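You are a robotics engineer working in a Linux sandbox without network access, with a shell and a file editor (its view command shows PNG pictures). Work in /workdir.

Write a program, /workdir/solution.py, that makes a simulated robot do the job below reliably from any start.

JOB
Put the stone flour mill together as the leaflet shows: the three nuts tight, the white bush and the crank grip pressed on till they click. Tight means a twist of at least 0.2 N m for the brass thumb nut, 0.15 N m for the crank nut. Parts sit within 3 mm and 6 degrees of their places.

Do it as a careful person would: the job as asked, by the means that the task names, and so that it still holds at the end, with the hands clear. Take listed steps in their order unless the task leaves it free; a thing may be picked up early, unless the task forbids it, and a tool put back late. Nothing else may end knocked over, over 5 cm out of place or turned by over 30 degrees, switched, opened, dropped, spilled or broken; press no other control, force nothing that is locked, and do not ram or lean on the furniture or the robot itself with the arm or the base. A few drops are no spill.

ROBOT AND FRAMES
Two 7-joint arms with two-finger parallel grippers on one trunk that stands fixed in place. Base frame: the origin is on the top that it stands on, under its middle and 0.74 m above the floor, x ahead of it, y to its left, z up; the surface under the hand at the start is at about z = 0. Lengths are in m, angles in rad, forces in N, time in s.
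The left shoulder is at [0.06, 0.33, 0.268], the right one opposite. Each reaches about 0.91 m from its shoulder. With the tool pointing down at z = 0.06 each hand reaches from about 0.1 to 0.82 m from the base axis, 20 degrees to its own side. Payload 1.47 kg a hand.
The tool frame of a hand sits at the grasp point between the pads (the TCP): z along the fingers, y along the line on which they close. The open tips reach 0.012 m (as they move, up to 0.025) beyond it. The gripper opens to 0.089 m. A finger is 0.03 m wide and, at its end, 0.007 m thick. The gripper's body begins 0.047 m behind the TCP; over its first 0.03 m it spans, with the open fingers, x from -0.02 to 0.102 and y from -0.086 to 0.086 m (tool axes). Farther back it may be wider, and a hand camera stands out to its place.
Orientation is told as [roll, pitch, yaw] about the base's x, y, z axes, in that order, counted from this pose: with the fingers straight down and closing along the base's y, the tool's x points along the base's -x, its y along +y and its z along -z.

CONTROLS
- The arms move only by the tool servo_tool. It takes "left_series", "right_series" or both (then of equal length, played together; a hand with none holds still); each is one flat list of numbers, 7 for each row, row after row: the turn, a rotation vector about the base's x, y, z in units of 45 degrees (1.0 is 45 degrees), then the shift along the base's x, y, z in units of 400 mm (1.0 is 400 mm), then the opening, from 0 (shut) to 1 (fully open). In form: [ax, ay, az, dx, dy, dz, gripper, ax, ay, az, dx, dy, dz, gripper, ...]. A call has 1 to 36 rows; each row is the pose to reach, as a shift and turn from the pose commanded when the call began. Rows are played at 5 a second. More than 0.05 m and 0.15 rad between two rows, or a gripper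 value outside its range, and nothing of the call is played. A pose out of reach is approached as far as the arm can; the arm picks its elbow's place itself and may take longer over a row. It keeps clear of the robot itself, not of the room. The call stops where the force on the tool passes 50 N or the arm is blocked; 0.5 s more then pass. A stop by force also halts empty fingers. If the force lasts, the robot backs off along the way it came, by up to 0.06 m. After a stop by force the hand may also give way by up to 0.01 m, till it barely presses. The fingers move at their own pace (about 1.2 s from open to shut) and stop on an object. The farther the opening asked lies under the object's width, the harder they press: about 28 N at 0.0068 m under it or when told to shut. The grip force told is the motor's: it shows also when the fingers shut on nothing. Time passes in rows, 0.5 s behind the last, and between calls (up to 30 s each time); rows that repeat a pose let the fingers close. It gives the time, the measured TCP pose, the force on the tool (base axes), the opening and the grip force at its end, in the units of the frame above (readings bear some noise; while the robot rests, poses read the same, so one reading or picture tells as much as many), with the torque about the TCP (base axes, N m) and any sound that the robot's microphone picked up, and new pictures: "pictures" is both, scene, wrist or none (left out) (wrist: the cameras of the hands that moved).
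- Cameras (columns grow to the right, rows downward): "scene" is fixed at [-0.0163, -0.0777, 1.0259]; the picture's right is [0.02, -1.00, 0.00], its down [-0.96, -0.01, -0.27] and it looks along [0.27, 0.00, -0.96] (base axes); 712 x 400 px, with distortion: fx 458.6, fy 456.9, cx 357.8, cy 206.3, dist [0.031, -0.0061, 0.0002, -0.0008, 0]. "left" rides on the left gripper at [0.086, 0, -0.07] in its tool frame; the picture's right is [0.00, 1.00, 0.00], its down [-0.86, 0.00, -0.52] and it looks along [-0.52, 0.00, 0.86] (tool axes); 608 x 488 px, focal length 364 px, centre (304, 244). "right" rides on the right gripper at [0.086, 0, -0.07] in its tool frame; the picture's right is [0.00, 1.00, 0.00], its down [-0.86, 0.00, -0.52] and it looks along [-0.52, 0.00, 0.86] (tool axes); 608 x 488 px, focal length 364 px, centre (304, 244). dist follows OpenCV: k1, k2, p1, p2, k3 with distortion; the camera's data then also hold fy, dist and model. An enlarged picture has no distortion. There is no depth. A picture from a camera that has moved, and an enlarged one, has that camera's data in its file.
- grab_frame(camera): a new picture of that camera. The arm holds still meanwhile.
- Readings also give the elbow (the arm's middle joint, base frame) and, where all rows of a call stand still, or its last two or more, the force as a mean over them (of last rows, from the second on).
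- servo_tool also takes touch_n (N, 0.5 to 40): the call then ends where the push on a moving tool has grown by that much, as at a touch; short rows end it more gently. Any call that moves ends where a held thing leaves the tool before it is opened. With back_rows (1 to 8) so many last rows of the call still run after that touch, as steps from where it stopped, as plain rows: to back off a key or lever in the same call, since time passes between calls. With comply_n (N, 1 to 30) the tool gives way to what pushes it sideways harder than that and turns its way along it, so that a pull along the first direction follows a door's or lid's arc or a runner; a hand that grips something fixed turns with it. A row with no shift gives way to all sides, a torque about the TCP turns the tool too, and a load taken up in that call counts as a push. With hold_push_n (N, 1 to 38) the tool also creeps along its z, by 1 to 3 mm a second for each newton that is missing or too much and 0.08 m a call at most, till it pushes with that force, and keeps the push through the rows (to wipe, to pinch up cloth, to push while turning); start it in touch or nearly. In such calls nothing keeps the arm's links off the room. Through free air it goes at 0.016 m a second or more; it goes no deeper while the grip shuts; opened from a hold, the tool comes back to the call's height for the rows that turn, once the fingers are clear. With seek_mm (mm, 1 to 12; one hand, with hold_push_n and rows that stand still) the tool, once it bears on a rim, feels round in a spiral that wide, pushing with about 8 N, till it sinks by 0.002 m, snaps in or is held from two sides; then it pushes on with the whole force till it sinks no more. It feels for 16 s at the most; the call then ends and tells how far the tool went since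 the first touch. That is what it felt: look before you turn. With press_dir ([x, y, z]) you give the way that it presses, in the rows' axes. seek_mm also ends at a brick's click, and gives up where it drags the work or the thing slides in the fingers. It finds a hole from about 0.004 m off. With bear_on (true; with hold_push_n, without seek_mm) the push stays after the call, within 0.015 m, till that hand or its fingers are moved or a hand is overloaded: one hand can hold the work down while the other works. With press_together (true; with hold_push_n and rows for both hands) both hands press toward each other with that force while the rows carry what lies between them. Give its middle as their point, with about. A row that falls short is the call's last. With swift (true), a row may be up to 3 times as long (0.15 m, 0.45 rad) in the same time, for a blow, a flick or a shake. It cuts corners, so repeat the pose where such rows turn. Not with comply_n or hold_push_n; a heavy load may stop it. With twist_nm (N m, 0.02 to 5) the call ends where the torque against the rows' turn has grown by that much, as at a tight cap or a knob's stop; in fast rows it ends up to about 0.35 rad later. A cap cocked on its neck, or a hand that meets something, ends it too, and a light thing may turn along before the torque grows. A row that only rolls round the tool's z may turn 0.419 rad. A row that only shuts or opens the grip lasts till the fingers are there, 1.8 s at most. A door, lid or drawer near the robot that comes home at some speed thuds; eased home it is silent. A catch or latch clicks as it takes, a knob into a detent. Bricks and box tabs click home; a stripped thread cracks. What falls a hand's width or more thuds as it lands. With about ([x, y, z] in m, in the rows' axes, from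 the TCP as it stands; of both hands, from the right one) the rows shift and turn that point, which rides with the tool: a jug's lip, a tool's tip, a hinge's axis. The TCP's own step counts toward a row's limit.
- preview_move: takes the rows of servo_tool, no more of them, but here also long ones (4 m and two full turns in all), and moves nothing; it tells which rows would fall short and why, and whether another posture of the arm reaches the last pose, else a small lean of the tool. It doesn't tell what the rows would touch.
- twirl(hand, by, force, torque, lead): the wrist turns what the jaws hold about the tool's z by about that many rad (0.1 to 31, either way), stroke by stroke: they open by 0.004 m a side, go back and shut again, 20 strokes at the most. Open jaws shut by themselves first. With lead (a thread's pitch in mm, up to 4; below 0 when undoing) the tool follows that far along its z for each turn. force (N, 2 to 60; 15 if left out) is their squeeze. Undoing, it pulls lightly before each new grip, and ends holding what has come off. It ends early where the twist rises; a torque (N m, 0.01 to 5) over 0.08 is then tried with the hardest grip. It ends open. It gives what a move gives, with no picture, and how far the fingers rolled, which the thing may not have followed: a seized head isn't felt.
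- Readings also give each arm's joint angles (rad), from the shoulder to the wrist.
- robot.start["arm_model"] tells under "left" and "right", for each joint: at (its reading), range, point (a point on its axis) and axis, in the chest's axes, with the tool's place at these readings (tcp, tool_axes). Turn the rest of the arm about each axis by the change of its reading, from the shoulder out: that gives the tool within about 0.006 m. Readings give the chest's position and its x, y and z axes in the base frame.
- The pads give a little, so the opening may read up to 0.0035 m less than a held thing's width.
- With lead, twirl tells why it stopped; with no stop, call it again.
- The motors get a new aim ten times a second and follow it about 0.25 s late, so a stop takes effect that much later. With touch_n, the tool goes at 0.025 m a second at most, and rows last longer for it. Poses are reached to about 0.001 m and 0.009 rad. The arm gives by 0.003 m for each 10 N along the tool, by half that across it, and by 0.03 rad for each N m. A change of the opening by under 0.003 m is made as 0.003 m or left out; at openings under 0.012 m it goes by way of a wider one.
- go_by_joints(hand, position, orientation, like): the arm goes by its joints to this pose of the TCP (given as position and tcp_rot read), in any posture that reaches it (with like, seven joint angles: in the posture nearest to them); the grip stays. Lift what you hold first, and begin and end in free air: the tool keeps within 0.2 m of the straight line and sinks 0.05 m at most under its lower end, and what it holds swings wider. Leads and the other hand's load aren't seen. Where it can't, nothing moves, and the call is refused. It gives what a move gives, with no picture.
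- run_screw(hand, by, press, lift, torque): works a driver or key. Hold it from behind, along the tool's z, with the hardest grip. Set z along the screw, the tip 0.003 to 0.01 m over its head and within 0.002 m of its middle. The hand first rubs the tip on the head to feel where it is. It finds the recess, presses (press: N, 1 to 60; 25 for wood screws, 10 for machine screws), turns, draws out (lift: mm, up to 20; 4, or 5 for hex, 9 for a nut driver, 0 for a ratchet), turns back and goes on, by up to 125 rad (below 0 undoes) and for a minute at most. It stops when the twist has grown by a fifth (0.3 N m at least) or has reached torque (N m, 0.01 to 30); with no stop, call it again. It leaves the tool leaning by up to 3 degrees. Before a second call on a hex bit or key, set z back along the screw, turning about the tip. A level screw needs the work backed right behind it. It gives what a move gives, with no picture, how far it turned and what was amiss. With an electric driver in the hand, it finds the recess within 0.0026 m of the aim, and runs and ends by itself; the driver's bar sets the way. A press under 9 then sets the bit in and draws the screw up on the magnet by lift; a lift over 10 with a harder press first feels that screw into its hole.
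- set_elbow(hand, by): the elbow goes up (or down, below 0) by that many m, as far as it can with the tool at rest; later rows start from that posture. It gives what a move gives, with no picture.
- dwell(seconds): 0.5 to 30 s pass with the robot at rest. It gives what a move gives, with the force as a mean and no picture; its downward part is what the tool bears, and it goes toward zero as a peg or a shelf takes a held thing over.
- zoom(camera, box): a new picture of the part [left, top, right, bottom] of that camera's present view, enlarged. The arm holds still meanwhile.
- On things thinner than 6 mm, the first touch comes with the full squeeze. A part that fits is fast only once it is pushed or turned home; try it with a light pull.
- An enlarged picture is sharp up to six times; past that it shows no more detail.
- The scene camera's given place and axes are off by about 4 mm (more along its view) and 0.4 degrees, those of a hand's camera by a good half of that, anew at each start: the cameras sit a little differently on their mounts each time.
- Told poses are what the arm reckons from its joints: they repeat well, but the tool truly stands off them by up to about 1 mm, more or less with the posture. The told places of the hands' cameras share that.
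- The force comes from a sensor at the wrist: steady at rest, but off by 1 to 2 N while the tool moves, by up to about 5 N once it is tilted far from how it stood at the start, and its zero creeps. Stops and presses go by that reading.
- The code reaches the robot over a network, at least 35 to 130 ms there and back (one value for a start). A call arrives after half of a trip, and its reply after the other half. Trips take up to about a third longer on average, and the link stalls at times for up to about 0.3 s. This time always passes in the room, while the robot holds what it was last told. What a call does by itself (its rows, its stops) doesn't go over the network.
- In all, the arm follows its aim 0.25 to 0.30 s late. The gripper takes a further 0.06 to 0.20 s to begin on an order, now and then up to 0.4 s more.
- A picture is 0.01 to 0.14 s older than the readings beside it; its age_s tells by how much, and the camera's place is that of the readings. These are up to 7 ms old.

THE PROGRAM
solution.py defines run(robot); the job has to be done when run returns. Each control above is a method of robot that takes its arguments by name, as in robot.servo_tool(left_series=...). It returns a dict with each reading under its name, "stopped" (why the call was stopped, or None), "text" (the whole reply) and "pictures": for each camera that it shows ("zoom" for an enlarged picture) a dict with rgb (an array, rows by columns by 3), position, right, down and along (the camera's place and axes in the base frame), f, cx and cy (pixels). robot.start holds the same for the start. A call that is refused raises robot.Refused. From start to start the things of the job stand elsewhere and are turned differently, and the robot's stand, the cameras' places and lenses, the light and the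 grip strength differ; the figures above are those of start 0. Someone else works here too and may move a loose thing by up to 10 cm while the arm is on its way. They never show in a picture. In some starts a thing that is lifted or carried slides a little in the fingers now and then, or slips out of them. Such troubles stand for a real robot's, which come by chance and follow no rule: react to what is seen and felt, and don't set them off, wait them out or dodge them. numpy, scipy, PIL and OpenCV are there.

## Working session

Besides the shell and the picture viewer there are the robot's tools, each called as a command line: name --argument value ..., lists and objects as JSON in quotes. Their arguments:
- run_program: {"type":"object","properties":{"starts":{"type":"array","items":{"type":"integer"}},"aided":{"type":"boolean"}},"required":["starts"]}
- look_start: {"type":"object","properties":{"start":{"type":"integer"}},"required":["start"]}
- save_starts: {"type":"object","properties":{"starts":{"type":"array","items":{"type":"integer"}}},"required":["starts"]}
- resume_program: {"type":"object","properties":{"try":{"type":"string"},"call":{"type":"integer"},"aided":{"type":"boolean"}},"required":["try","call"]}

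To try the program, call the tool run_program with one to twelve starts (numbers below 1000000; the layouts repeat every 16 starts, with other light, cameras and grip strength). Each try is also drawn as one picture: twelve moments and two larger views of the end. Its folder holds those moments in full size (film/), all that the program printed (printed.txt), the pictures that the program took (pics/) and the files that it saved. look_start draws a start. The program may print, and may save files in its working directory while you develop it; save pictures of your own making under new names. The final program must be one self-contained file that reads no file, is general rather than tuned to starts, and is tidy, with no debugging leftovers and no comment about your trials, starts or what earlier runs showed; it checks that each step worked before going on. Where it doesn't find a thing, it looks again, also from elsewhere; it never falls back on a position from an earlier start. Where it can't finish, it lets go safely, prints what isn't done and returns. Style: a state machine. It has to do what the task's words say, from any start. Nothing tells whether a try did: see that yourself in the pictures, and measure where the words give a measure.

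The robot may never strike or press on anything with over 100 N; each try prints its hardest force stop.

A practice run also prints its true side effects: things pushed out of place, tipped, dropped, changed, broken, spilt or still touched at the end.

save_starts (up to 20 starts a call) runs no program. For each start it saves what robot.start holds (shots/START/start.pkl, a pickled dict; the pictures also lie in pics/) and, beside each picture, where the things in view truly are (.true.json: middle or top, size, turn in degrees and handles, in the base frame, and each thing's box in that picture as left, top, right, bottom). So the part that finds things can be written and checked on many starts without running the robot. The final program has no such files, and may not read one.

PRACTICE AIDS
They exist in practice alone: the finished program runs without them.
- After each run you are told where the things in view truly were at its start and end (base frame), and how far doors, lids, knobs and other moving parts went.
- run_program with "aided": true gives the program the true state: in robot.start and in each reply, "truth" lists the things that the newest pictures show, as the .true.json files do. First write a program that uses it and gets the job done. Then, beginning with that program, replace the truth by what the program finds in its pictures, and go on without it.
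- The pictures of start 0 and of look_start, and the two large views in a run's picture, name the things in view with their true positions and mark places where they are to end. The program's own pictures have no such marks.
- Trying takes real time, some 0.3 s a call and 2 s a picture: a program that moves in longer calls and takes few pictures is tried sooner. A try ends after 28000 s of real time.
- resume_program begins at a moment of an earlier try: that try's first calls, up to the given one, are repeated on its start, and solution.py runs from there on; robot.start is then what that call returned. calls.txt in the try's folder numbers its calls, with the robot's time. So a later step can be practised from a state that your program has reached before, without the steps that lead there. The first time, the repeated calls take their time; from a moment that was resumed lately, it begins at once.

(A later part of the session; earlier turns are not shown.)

```bash
cd /workdir/work; cat src/h_job.py
```

```text
# ---------------------------------------------------------------- the state machine

SEEN = 0.33
PATIENCE = 12
STROKE = 4.8
ELBOW_OUT = 1.4
STATIONS = ((0.29, 0.66, 2), (0.30, 0.46, 3), (0.53, 0.48, 2), (0.56, 0.20, 2), (0.46, 0.05, 1), (0.30, 0.30, 1),
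            (0.26, 0.14, 2), (0.20, 0.06, 1))
UNKNOWN_TABLE = [column(0.1, 0, 0.15, half=(0.15, 1)), column(0.55, 0, CLUTTER_TOP, half=(0.3, 1)),
                 column(0.78, 0, 1, half=(0.1, 1))]


def hover_over(tool, thing):
    return tool.raised(max(0.03, thing.top + 0.055 - tool.p[2]))


class Job:
    """Each state is a method that does its work and returns the next state."""

    def __init__(self, robot):
        self.robot = robot
        self.arms = [Arm(robot, side) for side in SIDES]
        self.room = Room(self.arms)
        self.planner = Planner(self.room)
        self.step = self.errand = self.sought = self.first_sight = None
        self.setbacks, self.rounds, self.surveys = collections.Counter(), collections.Counter(), 0
        self.finished = False

    def run(self, state=State.SURVEY):
        while state:
            try:
                state = getattr(self, state.name.lower())()
            except (Trouble, self.robot.Refused) as trouble:
                self.note_setback(f"could not {state.value}: {trouble}")
                state = {State.RECOVER: State.LEAVE, State.LEAVE: None}.get(state, State.RECOVER)

    def note_setback(self, text, weight=1):
        print(f"{self.step.kind.name if self.step else 'mill'}: {text}")
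        self.setbacks[self.step] += weight

    @property
    def worn_out(self):
        return self.setbacks[self.step] + self.rounds[self.step] / 4 > PATIENCE

    # -- moving

    def travel(self, arm, goal):
        """Takes a hand and its load to a pose in free air."""
        if np.linalg.norm(goal.p - arm.aim.p) < 0.045 and goal.angle_to(arm.aim) < 0.3:
            there = arm.move(goal, 0.02)
        else:
            if abs(arm.joints[2]) > ELBOW_OUT:
                arm.move(arm.within_reach(Pose((*arm.aim.p[:2], 0.52), arm.aim.R)))
            points = hand_points(max(arm.width, arm.opening))
            if arm.load:
                points = np.vstack([points, arm.in_hand(part_points(arm.load.kind))])
            route = Space(self.room, arm, (arm.load,), self.room.other(arm).aim).route(goal, points)
            there = route and self.follow(arm, *route, goal)
        if not there:
            if not arm.reply["stopped"]:
                self.room.denied.append((arm, goal))
            raise Trouble(f"the {arm.side} hand did not get there")

    @staticmethod
    def follow(arm, rise, swings, goal):
        def reach(pose):
            return np.linalg.norm(pose.p - arm.aim.p) < 2 * MM or arm.move(pose)

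        return reach(rise) and all(itertools.starmap(arm.swing_to, swings)) and reach(goal)

    def park(self, arm):
        if apart(arm.tool.p, arm.parking.p) > 0.02:
            self.travel(arm, arm.parking)

    def take_over(self, arm):
        self.park(self.room.other(arm))
        self.planner.busy = arm

    @staticmethod
    def descend(arm, tool, opening):
        """Comes down to a pose with the jaws at an opening, ready to stop at a touch."""
        arm.opening, arm.retreat = opening, arm.aim
        legs = [(tool.raised(0.02), 0.02), (tool, 5 * MM)]
        arm.play([arm.aim] + path(arm.aim, legs), touch_n=8)
        if np.linalg.norm(arm.tool.p - tool.p) > 2.5 * MM:
            raise Trouble("something is in the fingers' way")

    @staticmethod
    def let_go(arm, thing, opening):
        """Opens the jaws and rises to where the camera has the part in view."""
        arm.load, arm.retreat, arm.opening = None, None, opening
        arm.play([arm.aim] + path(arm.aim, [(arm.aim.raised(0.01), 0.01), (hover_over(arm.aim, thing), 0.025)]))

    # -- looking

    def measure(self, thing, guess, view, search):
        """Fits a part that rests on something to a close picture."""
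        turns = np.radians(((-8, -4, 0, 4, 8) if search > 5 * MM else (-3, 0, 3)) if thing.period else (0,))
        freedom = Freedom((search, search, 0), (5 * MM, 5 * MM, 0, 0, 0, 0.1 if thing.period else 0),
                          [(0, 0, turn) for turn in turns])
        return fit_model(thing.kind.solids, guess, [view], freedom, self.room.bodies(thing))

    def sight(self, arm, thing, search, turns=(0.0,)):
        """Looks at a part, which may be turned by any of these angles; notes where it is,
        and tells whether it was there."""
        view, fits = arm.close_view(thing.corners, search + 2 * MM), []
        for turn in turns:
            fit = self.measure(thing, thing.pose.spun(turn, thing.middle), view, search)
            fits.append((fit.share * (0.96 if turn else 1.0), fit))
        fit = max(fits, key=lambda pair: pair[0])[1]
        if fit.share < SEEN or fit.count < 25:
            return False
        if thing.kind is BASE:
            self.room.move_mill(fit.pose)
        else:
            thing.pose = fit.pose
        return True

    @staticmethod
    def measure_load(arm, view, guess, search=0.0):
        """Fits the held part, free to have slid and swung between the pads; the pose is in the tool's frame."""
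        kind = arm.load.kind
        turns = [(0, turn, 0) for turn in (np.linspace(-0.3, 0.3, 7) if search else (0,))]
        freedom = Freedom((search, 0, search), (3 * MM, 0.5 * MM, 3 * MM, 0.003, 0.1, 0.05 if kind.period else 0),
                          turns, arm.tool.R)
        fit = fit_model(kind.solids, arm.tool @ guess, [view], freedom)
        return Fit(arm.tool.inverse @ fit.pose, fit.share, fit.count)

    def mind_load(self, arm):
        """Sees whether the held part still sits as it was taken, and notes it if it has slid."""
        if arm.width < self.errand.hold.width - 3 * MM:
            raise Trouble("it is no longer held")
        first, kind = self.first_sight, arm.load.kind
        view = arm.close_view(arm.load.corners, 8 * MM)
        fit = self.measure_load(arm, view, first.pose)
        if fit.share < 0.85 * first.share:
            wide = self.measure_load(arm, view, first.pose, 8 * MM)
            fit = wide if wide.share > 1.15 * fit.share else fit
        if fit.share < 0.15:
            raise Trouble("it can't be made out in the fingers")
        if np.linalg.norm(fit.pose(kind.middle) - first.pose(kind.middle)) > MM or fit.pose.angle_to(first.pose) > 0.04:
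            arm.in_hand = fit.pose @ first.pose.inverse @ arm.in_hand
            arm.load.pose, self.first_sight = arm.tool @ arm.in_hand, fit

    def lookout(self, arm, above, mate):
        """The pose next to this one from which the held part hides least of its mate."""
        space, choices = Space(self.room, arm), []
        for back, side in itertools.product((0, 0.015, 0.03, 0.045), (0, -0.025, 0.025)):
            tool = above.shifted(above.R @ (-back, side, 0))
            bodies = [(arm.load.kind.solids, tool @ arm.in_hand), *self.room.bodies(mate)]
            if space.comfort(tool) > 0 or back == side == 0:
                count = len(contour(mate.kind.solids, mate.pose, arm.view_of(arm.lens, tool), 3 * MM, bodies)[0])
                choices.append(((count + 20) * (1 - 5 * math.hypot(back, side)), tool))
        return max(choices, key=lambda choice: choice[0])[1]

    def goal(self, mate):
        """The errand's goal on the mill as that has last been seen."""
        seat, period = self.room.seat(self.step, mate), self.step.period
        turn = wrap(self.errand.goal.yaw - seat.yaw)
        return seat.spun(turn - wrap(turn, period) if period else turn)

    def photograph(self, arm):
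        """Shots from all over one side of the table, from other places each time."""
        self.take_over(arm)
        back, aside = 0.02 * (self.surveys % 3), 0.04 * (self.surveys % 2)
        stations = [hand_pose((x - back * (x > 0.4), arm.sign * (y + aside), 0.33 + 0.1 * bool(arm.load)),
                              arm.sign * quarters * TURN / 4, 0.35) for x, y, quarters in STATIONS]
        pictures = []
        for station in stations if apart(arm.aim.p, arm.parking.p) < 0.1 else stations[::-1]:
            if Space(self.room, arm).ease(station, hand_points(OPEN), 0.0) > 0:
                self.travel(arm, station)
                if not arm.load and arm.opening < OPEN:
                    arm.set_opening(OPEN)
                pictures.append((arm.picture(), arm.tool, np.vstack([each.spine for each in self.arms])))
        return arm.shots(pictures)

    # -- the states

    def survey(self):
        room, sought = self.room, self.sought
        room.clutter = UNKNOWN_TABLE
        order = sorted(self.arms, key=lambda arm: arm is not self.planner.busy)
        albums = [self.photograph(arm) for arm in order]
        shots, held = albums[0] + albums[1], [arm.load for arm in self.arms]
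        for thing in room.loose:
            if thing is sought or (thing not in held and sum(shot.sees_through(thing) for shot in shots) > 1):
                room.things.remove(thing)
        if sought and sought.kind is BASE:
            self.find_mill(shots)
        found = find_parts(room.missing, room.things, room, shots, 1.0)
        if not self.surveys:
            for arm, album, tilt in zip(order, albums, camera_tilts(albums, found)):
                arm.mount = arm.mount @ tilt
                for shot in album:
                    shot.view.pose = shot.view.pose @ tilt
        room.add(found, shots)
        room.add(find_parts(room.missing, room.things, room, shots, 0.7), shots)
        map_room(room, shots)
        self.sought, self.surveys = None, self.surveys + 1
        if room.missing:
            self.note_setback("not found: " + ", ".join(kind.name for kind in room.missing), 3)
            room.upset = True
            return State.LEAVE if self.worn_out else State.SURVEY
        return State.ALIGN if any(held) else State.CHOOSE

    def find_mill(self, shots):
        room = self.room
        for base in find_parts([BASE], room.loose, room, shots, 0.7):
            room.move_mill(lettered_way(base, shots))

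    def search(self):
        self.note_setback(f"the {self.sought.kind.name} is not where it was")
        self.room.doubts.append(Thing(self.sought.kind, self.sought.pose))
        return State.RECOVER if self.worn_out else State.SURVEY

    def choose(self):
        for self.step in LEAFLET:
            thing = self.room.done(self.step)
            if thing and (thing.fast or not self.step.fasten):
                continue
            self.rounds[self.step] += 1
            if self.worn_out:
                return State.LEAVE
            if thing:
                return self.step.fasten
            self.errand = self.planner.errand_for(self.step)
            if not self.errand:
                self.note_setback("found no way to bring it", 3)
                return State.SURVEY
            return State.LOCATE
        self.step = None
        return State.LEAVE if self.worn_out else State.FINISH

    def locate(self):
        errand = self.errand
        arm, thing, before = errand.arm, errand.thing, errand.thing.pose
        self.take_over(arm)
        if arm.opening > errand.hold.opening + 5 * MM:
            arm.set_opening(errand.hold.opening)
        self.travel(arm, hover_over(thing.pose @ errand.grasp, thing))
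        alike = {SIXTH: (-SIXTH / 3, SIXTH / 3), TURN: () if thing.kind is BASE else (math.pi,)}.get(thing.period, ())
        if not self.sight(arm, thing, 12 * MM, (0.0, *alike)):
            self.sought = thing
            return State.SEARCH
        moved = apart(before(thing.kind.middle), thing.middle) > 5 * MM or before.angle_to(thing.pose) > 0.1
        return State.CHOOSE if moved else State.GRASP

    def grasp(self):
        errand = self.errand
        arm, thing, hold = errand.arm, errand.thing, errand.hold
        self.descend(arm, thing.pose @ errand.grasp, hold.opening)
        arm.shut_on(hold.width)
        if thing.kind is BASE:
            return State.DRAG
        view = arm.close_view(thing.corners, 8 * MM)
        fit = self.measure(thing, thing.pose, view, 2 * MM)
        arm.load, arm.in_hand = thing, arm.tool.inverse @ (fit.pose if fit.share > SEEN else thing.pose)
        self.first_sight = self.measure_load(arm, view, arm.in_hand)
        if not arm.move(arm.aim.raised(0.035), 0.012):
            raise Trouble("it did not come along")
        arm.retreat = None
        return State.ALIGN if errand.step else State.SET_DOWN

    def set_down(self):
        errand = self.errand
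        arm, thing, goal = errand.arm, errand.thing, errand.goal
        self.travel(arm, goal.raised(0.03) @ arm.in_hand.inverse)
        if not self.worn_out:
            self.mind_load(arm)
        legs = [(goal.raised(0.01), 5 * MM), (goal.raised(-0.006), 1.2 * MM)]
        arm.play(path(arm.aim, [(pose @ arm.in_hand.inverse, step) for pose, step in legs]), touch_n=5)
        thing.pose = goal
        self.let_go(arm, thing, errand.hold.opening)
        if self.sight(arm, thing, 6 * MM) or self.worn_out:
            return State.CHOOSE
        self.sought = thing
        return State.SEARCH

    def drag(self):
        arm, base, before = self.errand.arm, self.room.base, self.errand.arm.tool.p
        arm.haul(self.errand.goal.p - base.pose.p)
        base.pose = base.pose.shifted((arm.tool.p - before) * (1, 1, 0))
        self.let_go(arm, base, self.errand.hold.opening)
        if self.sight(arm, base, 8 * MM, (0.0, -0.33, 0.33)):
            return State.CHOOSE
        self.sought = base
        return State.SEARCH

    def align(self):
        room, step, arm = self.room, self.step, self.errand.arm
        goal = self.goal(step.over)
        above = goal.raised(self.over_mill - goal.p[2]) @ arm.in_hand.inverse
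        self.travel(arm, self.lookout(arm, above, room.fitted(step.over)))
        self.mind_load(arm)
        if not self.sight(arm, room.base, 8 * MM):
            self.sought = room.base
            return State.SEARCH
        for mate in dict.fromkeys((step.onto, step.over)):
            if mate not in (BASE, RUNNER):
                self.sight(arm, room.fitted(mate), 4 * MM)
        return State.SLIDE if step.kind is DRAWER else State.INSERT

    @property
    def over_mill(self):
        """The height at which the held part passes over all of the mill."""
        return max(thing.top for thing in self.room.mill) + 0.012

    def insert(self):
        step, arm = self.step, self.errand.arm
        start, end = self.goal(step.over), self.goal(step.onto)
        gentle = step.push < 8

        def tool(pose, height):
            return pose.raised(height - pose.p[2]) @ arm.in_hand.inverse

        def short():
            return arm.load.pose.p[2] - end.p[2]

        rest = end.p[2]
        legs = [(tool(start, self.over_mill), 0.02), (tool(start, step.entry + 3 * MM), 5 * MM)]
        if step.entry > rest + 0.01:
            legs += [(tool(start, step.entry - 4 * MM), MM), (tool(end, rest + 5 * MM), 5 * MM)]
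        last = (tool(end, rest + (0.5 * MM if step.kind is GRIP else -4 * MM)), MM)
        arm.play(path(arm.aim, [*legs, last]), touch_n=step.push)
        if short() > 1.8 * MM and not gentle and self.setbacks[step]:
            arm.play([arm.aim] * 3, hold_push_n=9, seek_mm=3)
            arm.move(arm.aim.raised(-max(short(), 0) - 4 * MM), 2 * MM, touch_n=step.push)
        if short() <= 1.8 * MM:
            return State.CHECK
        self.note_setback(f"it stuck {short() / MM:.0f} mm over its seat")
        arm.move(arm.aim.raised(self.over_mill - arm.load.pose.p[2]), 0.01)
        return State.ALIGN if self.setbacks[step] % 3 else State.RECOVER

    def slide(self):
        arm, drawer, end = self.errand.arm, self.errand.thing, self.goal(BASE)
        start = drawn_out(end, DRAWER_RUN + 0.008).raised(0.012)
        self.travel(arm, start @ arm.in_hand.inverse)
        self.mind_load(arm)
        marks = ((DRAWER_RUN, 5 * MM), (DRAWER_RUN - 0.016, MM), (0.0, 3 * MM))
        legs = [(drawn_out(end, out).raised(2 * MM) @ arm.in_hand.inverse, step) for out, step in marks]
        arm.play(path(arm.aim, legs), touch_n=self.step.push)
        short = (end.p - drawer.pose.p) @ end.R[:, 1]
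        if short > 3 * MM:
            self.note_setback(f"it stuck {short / MM:.0f} mm before its place")
            arm.move(arm.aim.shifted((start.p - drawer.pose.p) * (1, 1, 0)), 0.01)
            return State.ALIGN if self.setbacks[self.step] % 3 else State.RECOVER
        arm.move(sagging(end) @ arm.in_hand.inverse, MM, touch_n=3)
        drawer.pose, drawer.step = sagging(end), self.step
        self.let_go(arm, drawer, self.errand.hold.opening)
        return State.CHOOSE

    def shut(self):
        step, drawer = self.step, self.room.done(self.step)
        ease, arm, grasp = self.planner.at_knob(drawer)
        if ease <= 0:
            raise Trouble("no hand gets at its knob")
        self.take_over(arm)
        arm.set_opening(DRAWER_KNOB.opening)
        self.travel(arm, hover_over(drawer.pose @ grasp, drawer))
        if not self.sight(arm, drawer, 6 * MM):
            raise Trouble("it is not where it was")
        self.descend(arm, drawer.pose @ grasp, DRAWER_KNOB.opening)
        arm.shut_on(DRAWER_KNOB.width)
        home = drawn_out(self.room.seat(step), -step.proud)
        marks = (((home.p - drawer.pose.p) @ home.R[:, 1], MM), (4 * MM, 3 * MM), (-4 * MM, MM))
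        legs = [(drawn_out(home, out).raised(0.7 * MM) @ grasp, length) for out, length in marks]
        arm.play(path(arm.aim, legs), touch_n=step.push)
        drawer.pose = drawn_out(home, max((home.p - (arm.tool @ grasp.inverse).p) @ home.R[:, 1], 0))
        self.let_go(arm, drawer, DRAWER_KNOB.opening)
        if not (self.sight(arm, drawer, 4 * MM) and self.sight(arm, self.room.base, 4 * MM)):
            raise Trouble("it can't be made out")
        gap = apart(drawer.pose.p, self.room.base.pose(step.at))
        if gap > 2 * MM:
            raise Trouble(f"it stands {gap / MM:.0f} mm off its place")
        drawer.fast = True
        print("drawer: shut")
        return State.CHOOSE

    def check(self):
        room, step, errand = self.room, self.step, self.errand
        arm, thing = errand.arm, errand.thing
        thing.pose = self.goal(step.onto)
        self.let_go(arm, thing, errand.hold.opening)
        seen = self.sight(arm, thing, 5 * MM)
        if seen and apart(thing.pose.p, room.seat(step).p) > 2.5 * MM:
            self.sight(arm, room.base, 8 * MM)
        if seen and apart(thing.pose.p, room.seat(step).p) < 3.5 * MM:
            thing.step = step
            print(f"{step.kind.name}: in place")
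            return State.CHOOSE
        self.note_setback("it does not sit in its place")
        self.sought = None if seen else thing
        return State.CHOOSE if seen else State.SEARCH

    def come_over(self, arm, thing, tool):
        """Takes a hand over a round part on the mill, and returns its working pose as set right by close looks."""
        before = thing.pose.p
        self.travel(arm, hover_over(tool, thing))
        if not self.sight(arm, self.room.base, 8 * MM):
            raise Trouble("the mill is not where it was")
        self.sight_twice(arm, thing)
        return tool.shifted(thing.pose.p - before)

    def sight_twice(self, arm, thing):
        """Finds the place and the height of a part under the hand by looking at it from opposite sides."""
        across, targets = [], []
        for wind in sorted((-TURN / 4, TURN / 4), key=lambda wind: abs(wind + arm.sign * arm.joints[6])):
            arm.wind_to(wind)
            fit = self.measure(thing, thing.pose, arm.close_view(thing.corners, 8 * MM), 6 * MM)
            if fit.share < SEEN:
                raise Trouble(f"the {thing.kind.name} is not where it was")
            middle = fit.pose(thing.kind.middle)
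            ray = unit(middle - arm.tool(arm.mount.p))
            across.append(np.eye(3) - np.outer(ray, ray))
            targets.append(across[-1] @ middle)
        thing.pose = thing.pose.shifted(np.linalg.solve(sum(across), sum(targets)) - thing.middle)

    def clamp_crank(self, width, nut):
        """Closes a level hand over and under the crank's end; returns that arm and the other hand's pose."""
        crank = self.room.fitted(CRANK)
        own = [thing for thing in self.room.mill if thing.kind in (CRANK, GRIP, CRANK_NUT)]
        ease, arm, tool, partner = self.planner.clamp(crank.pose, width, *own, nut=nut)
        if ease <= 0:
            raise Trouble("no hand gets at the crank")
        self.take_over(arm)
        arm.set_opening(width + 0.018)
        self.travel(arm, tool.advanced(-STAND_OFF))
        arm.retreat = arm.aim
        if not arm.move(tool, 5 * MM, touch_n=8):
            raise Trouble("something is in the fingers' way")
        arm.shut_on(width)
        return arm, partner

    @staticmethod
    def run_down(arm, nut):
        """Spins a nut down in long strokes, slowly on its last turn, till it resists."""
        fall = THREAD * STROKE / TURN
        for _ in range(12):
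            nut.pose, arm.opening = nut.pose.raised(-fall), nut.kind.holds[0].width + 8 * MM
            arm.wind_to(-STROKE / 2)
            arm.opening = 0.0
            arm.play([arm.aim, arm.aim.raised(-fall)])
            if not arm.roll(STROKE, 0.4 if nut.pose.p[2] > nut.step.at[2] + THREAD else 0.18, twist_nm=0.12):
                break
        arm.opening = nut.kind.holds[0].width + 8 * MM
        arm.wind_to(0.0)

    def tighten(self):
        step, nut, holder = self.step, self.room.done(self.step), None
        hold = nut.kind.holds[0]
        if nut.kind is CRANK_NUT:
            holder, tool = self.clamp_crank(CRANK.height, True)
            arm = self.room.other(holder)
            tool = grasp_pose(nut.pose(hold.spot), hold, tool.yaw)
        else:
            _, arm, tool = self.planner.over(nut.pose(hold.spot), hold, (nut,))
            self.take_over(arm)
        tool = self.come_over(arm, nut, tool)
        self.descend(arm, Pose(tool.p, arm.aim.R), hold.opening)
        self.run_down(arm, nut)
        tight = any(arm.twirl(2, step.twist + 0.1) for _ in range(4))
        nut.pose = nut.pose.raised(step.at[2] - nut.pose.p[2])
        self.let_go(arm, nut, hold.opening)
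        if holder:
            holder.back_off()
        self.sight_twice(arm, nut)
        if not tight or nut.pose.p[2] > step.at[2] + step.proud / 2:
            raise Trouble("it did not come down tight")
        nut.fast = True
        print(f"{nut.kind.name}: tight")
        return State.CHOOSE

    def press(self):
        bush, astride = self.room.done(self.step), Hold(18, 0)
        _, arm, tool = self.planner.over(bush.pose((0, 0, BUSH.height)), astride, self.room.mill)
        self.take_over(arm)
        tool = Pose(self.come_over(arm, bush, tool).p, arm.aim.R)
        self.descend(arm, tool.raised(5 * MM), astride.width)
        arm.move(tool.raised(-4 * MM), MM, touch_n=2)
        bush.fast = arm.lean(30)
        arm.back_off()
        if not bush.fast:
            raise Trouble("it did not click")
        bush.pose = bush.pose.raised(self.step.at[2] - bush.pose.p[2])
        print("bush: clicked home")
        return State.CHOOSE

    def squeeze(self):
        grip = self.room.done(self.step)
        width = grip.top - self.room.fitted(CRANK).pose.p[2]
        clicks = {arm: arm.clicks for arm in self.arms}
        arm, _ = self.clamp_crank(width, False)
        grip.fast = arm.clicks > clicks[arm]
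        arm.back_off()
        if not grip.fast:
            raise Trouble("it did not click")
        print("crank grip: clicked home")
        return State.CHOOSE

    def finish(self):
        room = self.room
        nut, crank, hold = room.fitted(CRANK_NUT), room.fitted(CRANK), CRANK_NUT.holds[0]
        _, arm, tool = self.planner.over(nut.pose(hold.spot), hold, [nut, crank, room.fitted(GRIP)])
        self.take_over(arm)
        tool = self.come_over(arm, nut, tool)
        self.sight(arm, crank, 6 * MM)
        turn = wrap(crank.pose.yaw - room.base.pose.yaw)
        if abs(turn) < math.radians(1.5):
            self.finished = True
            return State.LEAVE
        arm.wind_to(-turn / 2)
        self.descend(arm, Pose(tool.p, arm.aim.R), hold.opening)
        arm.shut_on(hold.width)
        start, past = arm.tool.yaw, math.copysign(0.1, turn) if abs(turn) > 0.2 else 0.0
        angles = [*np.linspace(0, turn + past, 3 + int(abs(turn) / 0.1)), turn]
        arm.play([arm.aim.spun(-angle) for angle in angles], twist_nm=0.1)
        for thing in (crank, room.fitted(GRIP)):
            thing.pose = thing.pose.spun(wrap(arm.tool.yaw - start), nut.pose.p)
        self.let_go(arm, nut, hold.opening)
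        self.setbacks[None] += 3
        return State.CHOOSE

    def recover(self):
        reply = self.robot.dwell(seconds=0.5)
        for arm in self.arms:
            arm.note(reply)
            arm.arrived(arm.aim)
        for arm in sorted(self.arms, key=lambda arm: arm.tool.R[2, 2]):
            if arm.load and arm.width > self.errand.hold.width - 3 * MM:
                pick = Errand(arm.load, arm, self.errand.hold, arm.in_hand.inverse, self.errand.rest, 1.0, 0.0)
                self.errand = self.planner.put_away([pick], self.planner.spaces((arm.load,)))
                if not self.errand:
                    raise Trouble("there is no free spot")
                return State.SET_DOWN
            if arm.load:
                self.sought, arm.load, self.room.upset = arm.load, None, True
            if arm.retreat:
                arm.back_off()
        return State.SEARCH if self.sought and not self.worn_out else State.CHOOSE

    def leave(self):
        for arm in self.arms:
            self.park(arm)
        for step in LEAFLET:
            thing = self.room.done(step)
            if not thing:
                print(f"not done: the {step.kind.name} is not fitted")
            elif step.fasten and not thing.fast:
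                print(f"not done: the {step.kind.name} is not made fast")
        return None
```

```bash
cd /workdir/work; cat src/c_parts.py src/d_arm.py
```

```text
# ---------------------------------------------------------------- the kit (sizes in mm)

SIXTH = TURN / 6
THREAD = 1 * MM
ALL_ROUND = tuple(range(0, 360, 15))


class Hold:
    """Where the jaws can take an upright part: its width there, the place of their tips, their headings."""

    def __init__(self, width, tips, at=(0, 0), headings=ALL_ROUND):
        self.width, self.spot, self.headings = width * MM, np.array([*at, tips]) * MM, np.radians(headings)
        self.opening = self.width + min(16 * MM, 2 * self.width + 8 * MM)


class Kind:
    """A sort of part: its shape upright on its foot, its colour against the table's (lightness, red and blue on a
    log scale, and how much they vary), its holds (the first is the one for fitting it), and the turn after
    which it looks the same (none if it is round)."""

    def __init__(self, name, solids, colour, holds, period=0.0):
        self.name, self.solids, self.holds, self.period = name, solids, holds, period
        self.colour, gloss = np.array(colour[:3]), colour[3]
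        self.shades = np.array([0.2 * gloss, *(0.025 + 0.1 * gloss * np.abs(self.colour[1:]))])
        self.low = np.min([solid.low for solid in solids], axis=0)
        self.high = np.max([solid.high for solid in solids], axis=0)
        self.middle, self.height = (self.low + self.high) / 2, self.high[2]
        self.corners = np.array(list(itertools.product(*zip(self.low, self.high))))


def ring(outer, height, bevel, inner, lead_in):
    return Lathe([(inner, 0), (outer, 0), (outer, height - bevel), (outer - bevel, height),
                  (inner + lead_in, height), (inner, height - lead_in)])


def knob(radius, height):
    return Lathe([(0, 0), (7, 0), (7, 5), (radius, 5), (radius, height - 0.9), (radius - 0.9, height), (0, height)])


def base_solids():
    return [Prism([rectangle(-72, 72, -45, 45, 8)], 0, 46), Prism([rectangle(-71, 71, -44, 44, 7)], 46, 47),
            tube(0, 26.1, 47, 51, 1.2), tube(0, 3.9, 51, 81.5, 1.2),
            *(tube(0, 2.95, 47, 119.3, 1.0, (x, 0)) for x in (-54, 54)),
            Wire([(-29.8, -45.02, 5), (29.8, -45.02, 5), (29.8, -45.02, 38), (-29.8, -45.02, 38)])]


def drawer_solids():
    """The origin lies where the front plate meets the box."""
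    return [Prism([rectangle(-28.6, 28.6, 0, 77.6), rectangle(-25.1, 25.1, 0.01, 73.8)], 0, 27.3),
            block(-25.1, 25.1, 0, 73.8, 0, 3.2), block(-33.6, 33.6, -5.8, 0, 0, 32.6),
            Prism([rectangle(-5.9, 5.9, -27.5, -5.8, 2)], 6, 25.3)]


def runner_solids():
    return [Lathe([(10.5, 0), (23.7, 0), (23.7, 19), (22.7, 20), (10.5, 20)]),
            Prism([arc(10.45), hexagon(12.3)], 10, 20), tube(4.2, 10.45, 0, 10),
            *(Wire(level(arc(2.9, at=at), 20)) for at in arc(14.4, 0, 300, count=6))]


def bridge_solids():
    half = np.vstack([[(38, -10.9), (65.2, -12.5), (65.2, 12.5), (38, 10.9)], arc(29.8, 21.5, 158.5, count=24)])
    return [Prism([np.vstack([half, -half]), arc(16.5), arc(3.8, at=(54, 0)), arc(3.8, at=(-54, 0))], 0, 7.5)]


def crank_solids():
    outline = np.vstack([arc(11.9, 34.3, 325.7, count=40), arc(9, -132, 132, (72, 0), 34)])
    return [Prism([outline, hexagon(10.5)], 0, 7.7), tube(0, 3, 7.7, 25.3, 0.9, (72, 0))]


def shaft_solids():
    return [Prism([hexagon(11.5)], 1, 10), tube(0, 7, 10, 93.1), Prism([hexagon(10)], 93.1, 99.2),
            Prism([hexagon(8.4)], 100.5, 100.7), tube(0, 3, 100.7, 114.7, 1.0)]


def hopper_solids():
    return [Lathe([(12.5, 0), (15.5, 0), (15.5, 5), (18, 5), (29.6, 36), (29.6, 56), (27.6, 56), (26.6, 55),
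                   (26.6, 36), (12.5, 5)])]


def plug(bore, stem, step, flange, height):
    return Lathe([(bore, 0), (stem, 0), (stem, step), (flange, step), (flange, height - 0.85),
                  (flange - 0.85, height), (bore, height)])


def grip_solids():
    return [Lathe([(3.2, 0), (8.9, 0), (10.85, 1.9), (10.85, 19.2), (12.3, 28), (10.8, 35), (6.1, 37.5), (0, 37.5),
                   (0, 20), (3.2, 20)])]


ACROSS, LENGTHWISE, SLANTING = (0, 180), (90, 270), (-35, 35, 145, 215)
PIN = (72, 0)
GREEN, WOOD, BLACK, STEEL = (-0.4, -0.1, 0.01, 1), (-0.05, 0.19, -0.2, 1.3), (-0.7, 0, 0.01, 1.3), (-0.1, 0, 0, 1.6)
BASE = Kind("base", base_solids(), GREEN, [Hold(7.8, 55), Hold(7.8, 64)], TURN)
CORK = Kind("cork pad", [ring(23.7, 8, 0.5, 4.25, 1)], (-0.24, 0.31, -0.32, 1), [Hold(47.2, 1.5)])
DRAWER = Kind("drawer", drawer_solids(), WOOD, [Hold(57.8, 6, (0, 22), LENGTHWISE), Hold(3.9, 10, (0, 75.7), ACROSS)],
              TURN)
DRAWER_KNOB = Hold(12, 7, (0, -24), LENGTHWISE)
SPRING = Kind("spring", [tube(4.9, 6.6, 1.3, 14.8)], STEEL, [Hold(14, 3)])
BED = Kind("bed stone", [ring(23.7, 16, 0.9, 7.9, 1)], (-0.35, 0.01, 0, 1), [Hold(48, 3)])
RUNNER = Kind("runner stone", runner_solids(), (0.12, 0.11, -0.14, 1), [Hold(48, 4)], SIXTH)
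PILLAR = Kind("pillar", [ring(8.75, 53, 0.5, 3.5, 0.7)], BLACK, [Hold(18, 30)])
CASING = Kind("casing", [ring(29.7, 53, 0.7, 26.7, 0.7)], (-0.35, 0, 0, 1.3), [Hold(59.6, 30)])
BRIDGE = Kind("bridge", bridge_solids(), GREEN, [Hold(59, 1.3, headings=ACROSS), Hold(59, 1.3, headings=SLANTING)],
              TURN / 2)
NUT = Kind("brass nut", [knob(12.35, 17)], (-0.1, 0.38, -0.55, 3), [Hold(25.4, 6)])
HOPPER = Kind("hopper", hopper_solids(), (-1.0, 0.52, -0.44, 2), [Hold(59.8, 37)])
SHAFT = Kind("shaft", shaft_solids(), STEEL, [Hold(14, 80)], SIXTH)
LID = Kind("lid", [Lathe([(9.4, 0), (26, 0), (26, 6), (29.7, 6), (29.7, 13.1), (28.9, 13.9), (10.3, 13.9),
                          (9.4, 13)])], WOOD, [Hold(59, 7)])
BUSH = Kind("bush", [plug(7.3, 9, 7.5, 13.25, 15.9)], (0.32, 0.02, -0.01, 1), [Hold(26.8, 9)])
CRANK = Kind("crank", crank_solids(), GREEN, [Hold(13.8, 1.3, (29, 0), ACROSS), Hold(24, 1.3, headings=SLANTING)], TURN)
WASHER = Kind("washer", [ring(10.55, 4.8, 0.4, 3.45, 0.6)], (0.2, 0.01, 0.01, 2), [Hold(21.2, 0.9)])
CRANK_NUT = Kind("crank nut", [knob(13.3, 17.2)], BLACK, [Hold(27.2, 6)])
GRIP = Kind("crank grip", grip_solids(), WOOD, [Hold(24.6, 20)])
HOLDER = Kind("shaft in its holder", [Prism([rectangle(-24, 24, -24, 24, 2), rectangle(-8, 8, -8, 8)], 0, 31.5),
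                                      tube(0, 7, 31.5, 98), tube(0, 3, 98, 119.7)], WOOD, [], TURN / 4)


class State(enum.Enum):
    SURVEY = "look over the table and find the parts"
    CHOOSE = "work out what is to be done next"
    LOCATE = "look at a part from close by"
    SEARCH = "give up the place where a part was thought to be"
    GRASP = "pick it up"
    SET_DOWN = "put it on a free spot of the table"
    DRAG = "drag the base toward a place where it can be worked on"
    ALIGN = "bring it over the mill and measure both"
    INSERT = "lower it to its seat"
    SLIDE = "start the drawer into its opening"
    CHECK = "let go and see that it sits"
    SHUT = "shut the drawer"
    TIGHTEN = "turn a nut tight"
    PRESS = "press the bush home"
    SQUEEZE = "squeeze the grip home"
    FINISH = "set the crank as the leaflet shows it"
    RECOVER = "get clear after trouble"
    LEAVE = "take the hands away and report"


class Step:
    """One part's fitting. Its seat lies in the frame of the part it ends on (the height in that of the base);
    it meets the part it slips over at the entry height, is set with so much push (N),
    and may stand proud of its seat until it is made fast."""

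    def __init__(self, kind, at, entry, onto=BASE, over=None, push=12.0, fasten=None, proud=0.0, twist=0.0):
        self.kind, self.at, self.entry, self.proud = kind, np.array(at) * MM, entry * MM, proud * MM
        self.onto, self.over, self.push, self.fasten, self.twist = onto, over or onto, push, fasten, twist
        self.period = SIXTH if kind is CRANK else kind.period


LEAFLET = [
    Step(CORK, (0, 0, 51), 81.5),
    Step(DRAWER, (0, -45, 5), 5, push=5, fasten=State.SHUT, proud=44),
    Step(SPRING, (0, 0, 59), 81.5),
    Step(BED, (0, 0, 59), 78),
    Step(RUNNER, (0, 0, 75.5), 81.5),
    Step(PILLAR, (54, 0, 47), 119),
    Step(PILLAR, (-54, 0, 47), 119),
    Step(CASING, (0, 0, 47), 95.5),
    Step(BRIDGE, (0, 0, 100), 119),
    Step(NUT, (54, 0, 107.5), 119, fasten=State.TIGHTEN, proud=6.5, twist=0.2),
    Step(NUT, (-54, 0, 107.5), 119, fasten=State.TIGHTEN, proud=6.5, twist=0.2),
    Step(HOPPER, (0, 0, 102.3), 107.5, BRIDGE),
    Step(SHAFT, (0, 0, 83.4), 95.5, RUNNER),
    Step(LID, (0, 0, 152.3), 158.3, HOPPER),
    Step(BUSH, (0, 0, 158.3), 176.5, LID, SHAFT, fasten=State.PRESS, proud=1.2),
    Step(CRANK, (0, 0, 176.3), 183, SHAFT, push=5),
    Step(WASHER, (0, 0, 184.2), 198, SHAFT),
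    Step(CRANK_NUT, (0, 0, 188.6), 198, SHAFT, fasten=State.TIGHTEN, proud=5.8, twist=0.15),
    Step(GRIP, (*PIN, 184.2), 201.6, CRANK, push=2.5, fasten=State.SQUEEZE, proud=1.5),
]


# ---------------------------------------------------------------- the arms

OPEN = 0.0888
DOWN = np.diag([-1.0, 1.0, -1.0])
MOUNT = Pose((0.0855, 0.0, -0.0695), turned((0.0, -0.5436, 0.0)) @ about_z(math.pi / 2))
SIDES = ("left", "right")
UPPER_ARM, FOREARM, ELBOW_SET, WRIST, WRIST_OFFSET = 0.2977, 0.3512, 0.2225, 0.247, 0.076
LINK_RADIUS = 0.055


class Trouble(Exception):
    """A step did not go as it should; the state machine decides what comes next."""


def hand_pose(p, yaw, pitch=0.0):
    """A tool pose with the fingers down, pitched about the line on which they close."""
    return Pose(p, about_z(yaw) @ turned((0.0, pitch, 0.0)) @ DOWN)


def tip_length(opening):
    """How far the finger tips reach beyond the TCP."""
    return math.sqrt(0.055 ** 2 - (0.035465 - (OPEN - opening) / 2) ** 2) - 0.030


def line(start, goal, step=0.04, turn=0.13):
    """Rows from one pose straight to another."""
    swing = turn_of(goal.R @ start.R.T)
    count = max(1, math.ceil(np.linalg.norm(goal.p - start.p) / step), math.ceil(np.linalg.norm(swing) / turn))
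    return [Pose(start.p + (goal.p - start.p) * share, turned(swing * share) @ start.R)
            for share in np.arange(1, count + 1) / count]


def path(start, legs):
    """Rows along several legs, each a goal with the length of its rows."""
    rows = []
    for goal, step in legs:
        rows += line(rows[-1] if rows else start, goal, step)
    return rows


def fingers(opening):
    """The two fingers as solids in the tool's frame."""
    half, tip = opening / 2 / MM, tip_length(opening) / MM
    return [Box(-15, 15, side * half, side * (half + thick), tip - high, tip - low)
            for side in (-1, 1) for thick, low, high in ((7.3, 0, 11), (14, 11, 58))]


def hand_body(opening):
    """The rest of the gripper, its camera and the wrist as solids in the tool's frame."""
    half, tip = opening / 2 / MM, tip_length(opening) / MM
    knuckle = min(86, half + 50)
    return [Box(-19, 19, -half - 25, half + 25, -70, tip - 58), Box(-27, 27, -50, 50, -100, -47),
            Box(-19, 19, -knuckle, knuckle, -100, -min(35 + 0.6 * half, 58)), Box(-38, 38, -50, 50, -160, -100),
            Box(27, 103, -17, 17, -100, -62), Box(-56, -35, -25, 25, -118, -78), Box(-46, 46, -46, 46, -300, -160)]


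def finger_lines(opening):
    """The straight edges of the fingers that their own camera sees."""
    half, tip = opening / 2 / MM, tip_length(opening) / MM - 1.25
    lines = []
    for s in (-1, 1):
        lines += [[(-10, s * half, tip), (10, s * half, tip)],
                  [(-14, s * half, tip - 5), (-14, s * half, tip - 32)],
                  [(15, s * (half + 6.95), tip - 5), (15, s * (half + 6.95), tip - 16)]]
    return [Wire(points, closed=False) for points in lines]


def camera_mount(pictures):
    """How a camera sits on its hand, from where its pictures show the open fingers."""
    freedom = Freedom((8 * MM,) * 3, (5 * MM,) * 3 + (0.003,) * 3)
    mounts = [fit_model(finger_lines(OPEN), Pose(), [View(picture, MOUNT)], freedom, pivot=MOUNT.p).pose.inverse
              for picture in pictures]
    shift = np.median([mount.p for mount in mounts], axis=0)
    return min(mounts, key=lambda mount: np.linalg.norm(mount.p - shift)) @ MOUNT


class Arm:
    """One arm: its latest readings, the pose it was last told, what it holds, and its camera."""

    def __init__(self, robot, side):
        self.robot, self.side = robot, side
        self.sign = 1 if side == "left" else -1
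        self.model = {name: np.array(value, float) for name, value in robot.start["arm_model"][side].items()}
        self.chest = np.array(robot.start["chest position"], float)
        self.shoulder = self.chest + self.model["point"][0]
        self.parking = hand_pose((0.28, self.sign * 0.73, 0.34), self.sign * 1.07 + math.pi)
        self.mount, self.lens, self.grey = MOUNT, robot.start["pictures"][side], None
        self.opening = OPEN
        self.load = self.in_hand = self.retreat = None
        self.clicks = 0
        self.note(robot.start)
        self.aim = self.tool

    def note(self, reply):
        def reading(name):
            return np.array(reply[f"{self.side}_{name}"], float)

        self.tool = Pose(reading("position"), Rotation.from_euler("xyz", reading("tcp_rot")).as_matrix() @ DOWN)
        self.force, self.joints = reading("wrist_force"), reading("joint angles")
        self.width, self.squeeze = float(reading("gripper_width")), float(reading("gripper_force"))
        self.clicks += any(sound in str(reply.get("heard")) for sound in ("snap", "click"))
        self.reply = reply
        if self.load:
            self.load.pose = self.tool @ self.in_hand

    @property
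    def spine(self):
        """Points along the arm from its foot to its wrist."""
        return np.vstack([np.linspace(self.shoulder * (1, 1, 0), self.shoulder, 9), self.frames(self.joints)[1]])

    # -- posture

    def posture(self, pose):
        """The joint angles that reach a pose with the elbow straight up, and the spare reach."""
        hub, z = pose((0.0, 0.0, -WRIST)) - self.shoulder, pose.R[:, 2]
        forearm = unit(hub * (1, 1, 0))
        for _ in range(6):
            offset = unit(forearm - (forearm @ z) * z)
            x, y, up = hub - WRIST_OFFSET * offset
            bearing, out = math.atan2(y, x), math.hypot(x, y)
            span = math.hypot(out, up)
            bend = (UPPER_ARM ** 2 + span ** 2 - FOREARM ** 2) / (2 * UPPER_ARM * span)
            upper = math.atan2(up, out) + math.acos(min(max(bend, -1), 1))
            fore = math.atan2(up - UPPER_ARM * math.sin(upper), out - UPPER_ARM * math.cos(upper)) - ELBOW_SET
            forearm = np.array([math.cos(fore) * math.cos(bearing), math.cos(fore) * math.sin(bearing), math.sin(fore)])
        across = np.array([-math.sin(bearing), math.cos(bearing), 0.0])
        roll = angle_about(forearm, across, cross(forearm, z))
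        wind = angle_about(z, offset, pose.R[:, 0])
        joints = np.array([-self.sign * bearing, 1.392 - upper, 0.0, 0.1815 + upper - fore, -self.sign * roll,
                           math.acos(min(max(forearm @ z, -1), 1)), -self.sign * wind])
        return joints, UPPER_ARM + FOREARM - 5 * MM - span

    def frames(self, joints):
        """The tool's pose at these joint angles, and points along the arm from the shoulder to the wrist."""
        pose, points = Pose(self.chest), []
        for point, R in zip(self.model["point"], turned(self.model["axis"] * (joints - self.model["at"])[:, None])):
            points.append(pose(point))
            pose = pose @ Pose(point - R @ point, R)
        links = np.vstack([np.linspace(points[a], points[b], 6)[1:] for a, b in ((1, 3), (3, 4))])
        return pose @ Pose(self.model["tcp"], self.model["tool_axes"].T), links

    def swing(self, start, goal):
        """What the arm passes through when its joints turn evenly from one posture to another."""
        count = 3 + int(np.abs(goal - start) @ (20, 15, 10, 15, 8, 8, 3))
        return [self.frames(joints) for joints in np.linspace(start, goal, count)]

    def wound(self, pose, angle):
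        """A pose with the fingers down, turned till the last joint stands at this angle."""
        return pose.spun(self.sign * (angle - self.posture(pose)[0][6]))

    def within_reach(self, pose):
        inward = unit((self.shoulder - pose.p) * (1, 1, 0))
        for _ in range(60):
            if self.posture(pose)[1] >= 0.008:
                break
            pose = pose.shifted(0.004 * inward)
        return pose

    # -- motion

    def series(self, rows):
        values, turn = [], np.zeros(3)
        for pose in rows:
            short = turn_of(pose.R @ self.aim.R.T)
            turn = short if np.linalg.norm(short - turn) < math.pi else short - TURN * unit(short)
            values += [*turn / (math.pi / 4), *(pose.p - self.aim.p) / 0.4, min(max(self.opening / OPEN, 0.0), 1.0)]
        return [float(value) for value in values]

    def servo(self, rows, **options):
        self.note(self.robot.servo_tool(**{f"{self.side}_series": self.series(rows)}, pictures="none", **options))

    def arrived(self, goal):
        """Tells whether the tool got to where it was sent, and keeps track of the pose it was told."""
        off, twist, load = self.tool.p - goal.p, turn_of(self.tool.R @ goal.R.T), np.linalg.norm(self.force)
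        there = np.linalg.norm(off) < (4 + 0.4 * load) * MM and np.linalg.norm(twist) < 0.04
        there, trust = there and not self.reply["stopped"], 0.15 * (load < 4)
        self.aim = Pose(goal.p + trust * off, turned(trust * twist) @ goal.R) if there else self.tool
        return there

    def play(self, rows, **options):
        """Plays rows and tells whether all of them were reached."""
        while rows:
            now, rows = rows[:36], rows[36:]
            self.servo(now, **options)
            if not self.arrived(now[-1]):
                return False
        return True

    def move(self, goal, step=0.04, **options):
        return self.play(line(self.aim, goal, step), **options)

    def roll(self, angle, step=0.4, **options):
        """Turns the tool clockwise about its own axis, once the jaws are at their opening."""
        angles = np.linspace(0, angle, 1 + math.ceil(abs(angle) / step))
        return self.play([self.aim @ flat(0, 0, yaw=part) for part in angles], **options)

    def wind_to(self, angle):
        """Rolls till the last joint stands at this angle, counted clockwise."""
        return self.roll(angle + self.sign * self.joints[6])

    def set_opening(self, opening):
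        self.opening = opening
        self.play([self.aim])

    def shut_on(self, width):
        """Shuts the jaws, and makes sure that they hold something of this width."""
        self.set_opening(0.0)
        if self.squeeze < 20:
            self.play([self.aim] * 3)
        if abs(self.width - width) > 2.5 * MM:
            raise Trouble(f"the jaws closed to {self.width / MM:.0f} mm")

    def swing_to(self, goal, joints):
        """Goes by the joints to a pose and posture, or else along the same way in rows."""
        orientation = Rotation.from_matrix(goal.R @ DOWN).as_euler("xyz")
        try:
            self.note(self.robot.go_by_joints(hand=self.side, position=goal.p.tolist(),
                                              orientation=orientation.tolist(), like=joints.tolist()))
        except self.robot.Refused:
            stops = [tool for tool, _ in self.swing(self.joints, joints)[1:-1]] + [goal]
            return self.play(path(self.aim, [(stop, 0.04) for stop in stops]))
        return self.arrived(goal)

    def twirl(self, by, torque):
        """Screws on what lies between the jaws, and tells whether the torque was reached."""
        self.note(self.robot.twirl(hand=self.side, by=by, torque=torque, lead=THREAD / MM))
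        self.aim, self.opening = self.tool, self.width
        return "torque" in str(self.reply["stopped"])

    def back_off(self):
        """Opens the jaws a little and goes back to the free pose that the tool came from."""
        goal, self.retreat, self.opening = self.retreat, None, min(self.width + 0.016, OPEN)
        self.play([self.aim] + line(self.aim, Pose(goal.p, self.aim.R), 0.012))

    def lean(self, force):
        """Presses straight down, making up for the arm's give, and tells whether something clicked."""
        outward, start = unit((self.aim.p - self.shoulder) * (1, 1, 0)), self.aim
        clicks = self.clicks
        for _ in range(16):
            more = min(force + 2 - self.force[2], 4)
            goal = self.aim.shifted(MM * (0.12 * self.force * (1, 1, 0) - more * (0.45 * UP + 0.2 * outward)))
            self.servo([goal])
            self.aim = self.tool if self.reply["stopped"] else goal
            sunk = start.p[2] - self.tool.p[2]
            if self.clicks > clicks or self.reply["stopped"] or self.force[2] > force or sunk > 6 * MM:
                break
        self.move(start, 4 * MM)
        return self.clicks > clicks

    def haul(self, shift):
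        """Drags a heavy thing over the table with part of its weight taken off, and then eases off."""
        start, end = self.aim, self.aim.raised(3 * MM).shifted(shift + 5 * MM * unit(shift))
        self.servo(path(start, [(start.raised(3 * MM), MM), (end, 4 * MM)]))
        self.aim = self.tool if self.reply["stopped"] else end
        self.move(Pose((*self.tool.p[:2], start.p[2]), start.R), 3 * MM)

    # -- the camera

    def view_of(self, picture, tool=None):
        tool = tool or self.tool
        return View(picture, tool @ self.mount, [(fingers(self.width), tool)])

    def shots(self, pictures):
        """Shots from wide pictures, each with the tool's pose and the robot's links.
        The first ones also tell how the camera sits and how it shows the table."""
        if self.grey is None:
            self.mount = camera_mount([picture for picture, _, _ in pictures])
            self.grey = table_grey([self.view_of(picture) for picture, _, _ in pictures])
        return [Shot(self.view_of(picture, tool), self.grey, links) for picture, tool, links in pictures]

    def picture(self):
        return self.robot.grab_frame(camera=self.side)["pictures"][self.side]

    def close_view(self, points, margin=4 * MM):
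        """An enlarged picture that takes in the given points."""
        whole = self.view_of(self.lens)
        size = whole.size.astype(float)
        pixels = np.clip(whole.project(points), 0, size)
        span = np.ptp(pixels, axis=0) + 2 * margin / abs(whole.grain(np.mean(points, axis=0)))
        half = size / 2 * np.clip((span / size).max(), 1 / 6, 1.0)
        middle = np.clip((pixels.min(0) + pixels.max(0)) / 2, half, size - half)
        box = [int(round(value)) for value in (*(middle - half), *(middle + half))]
        return self.view_of(self.robot.zoom(camera=self.side, box=box)["pictures"]["zoom"])
```

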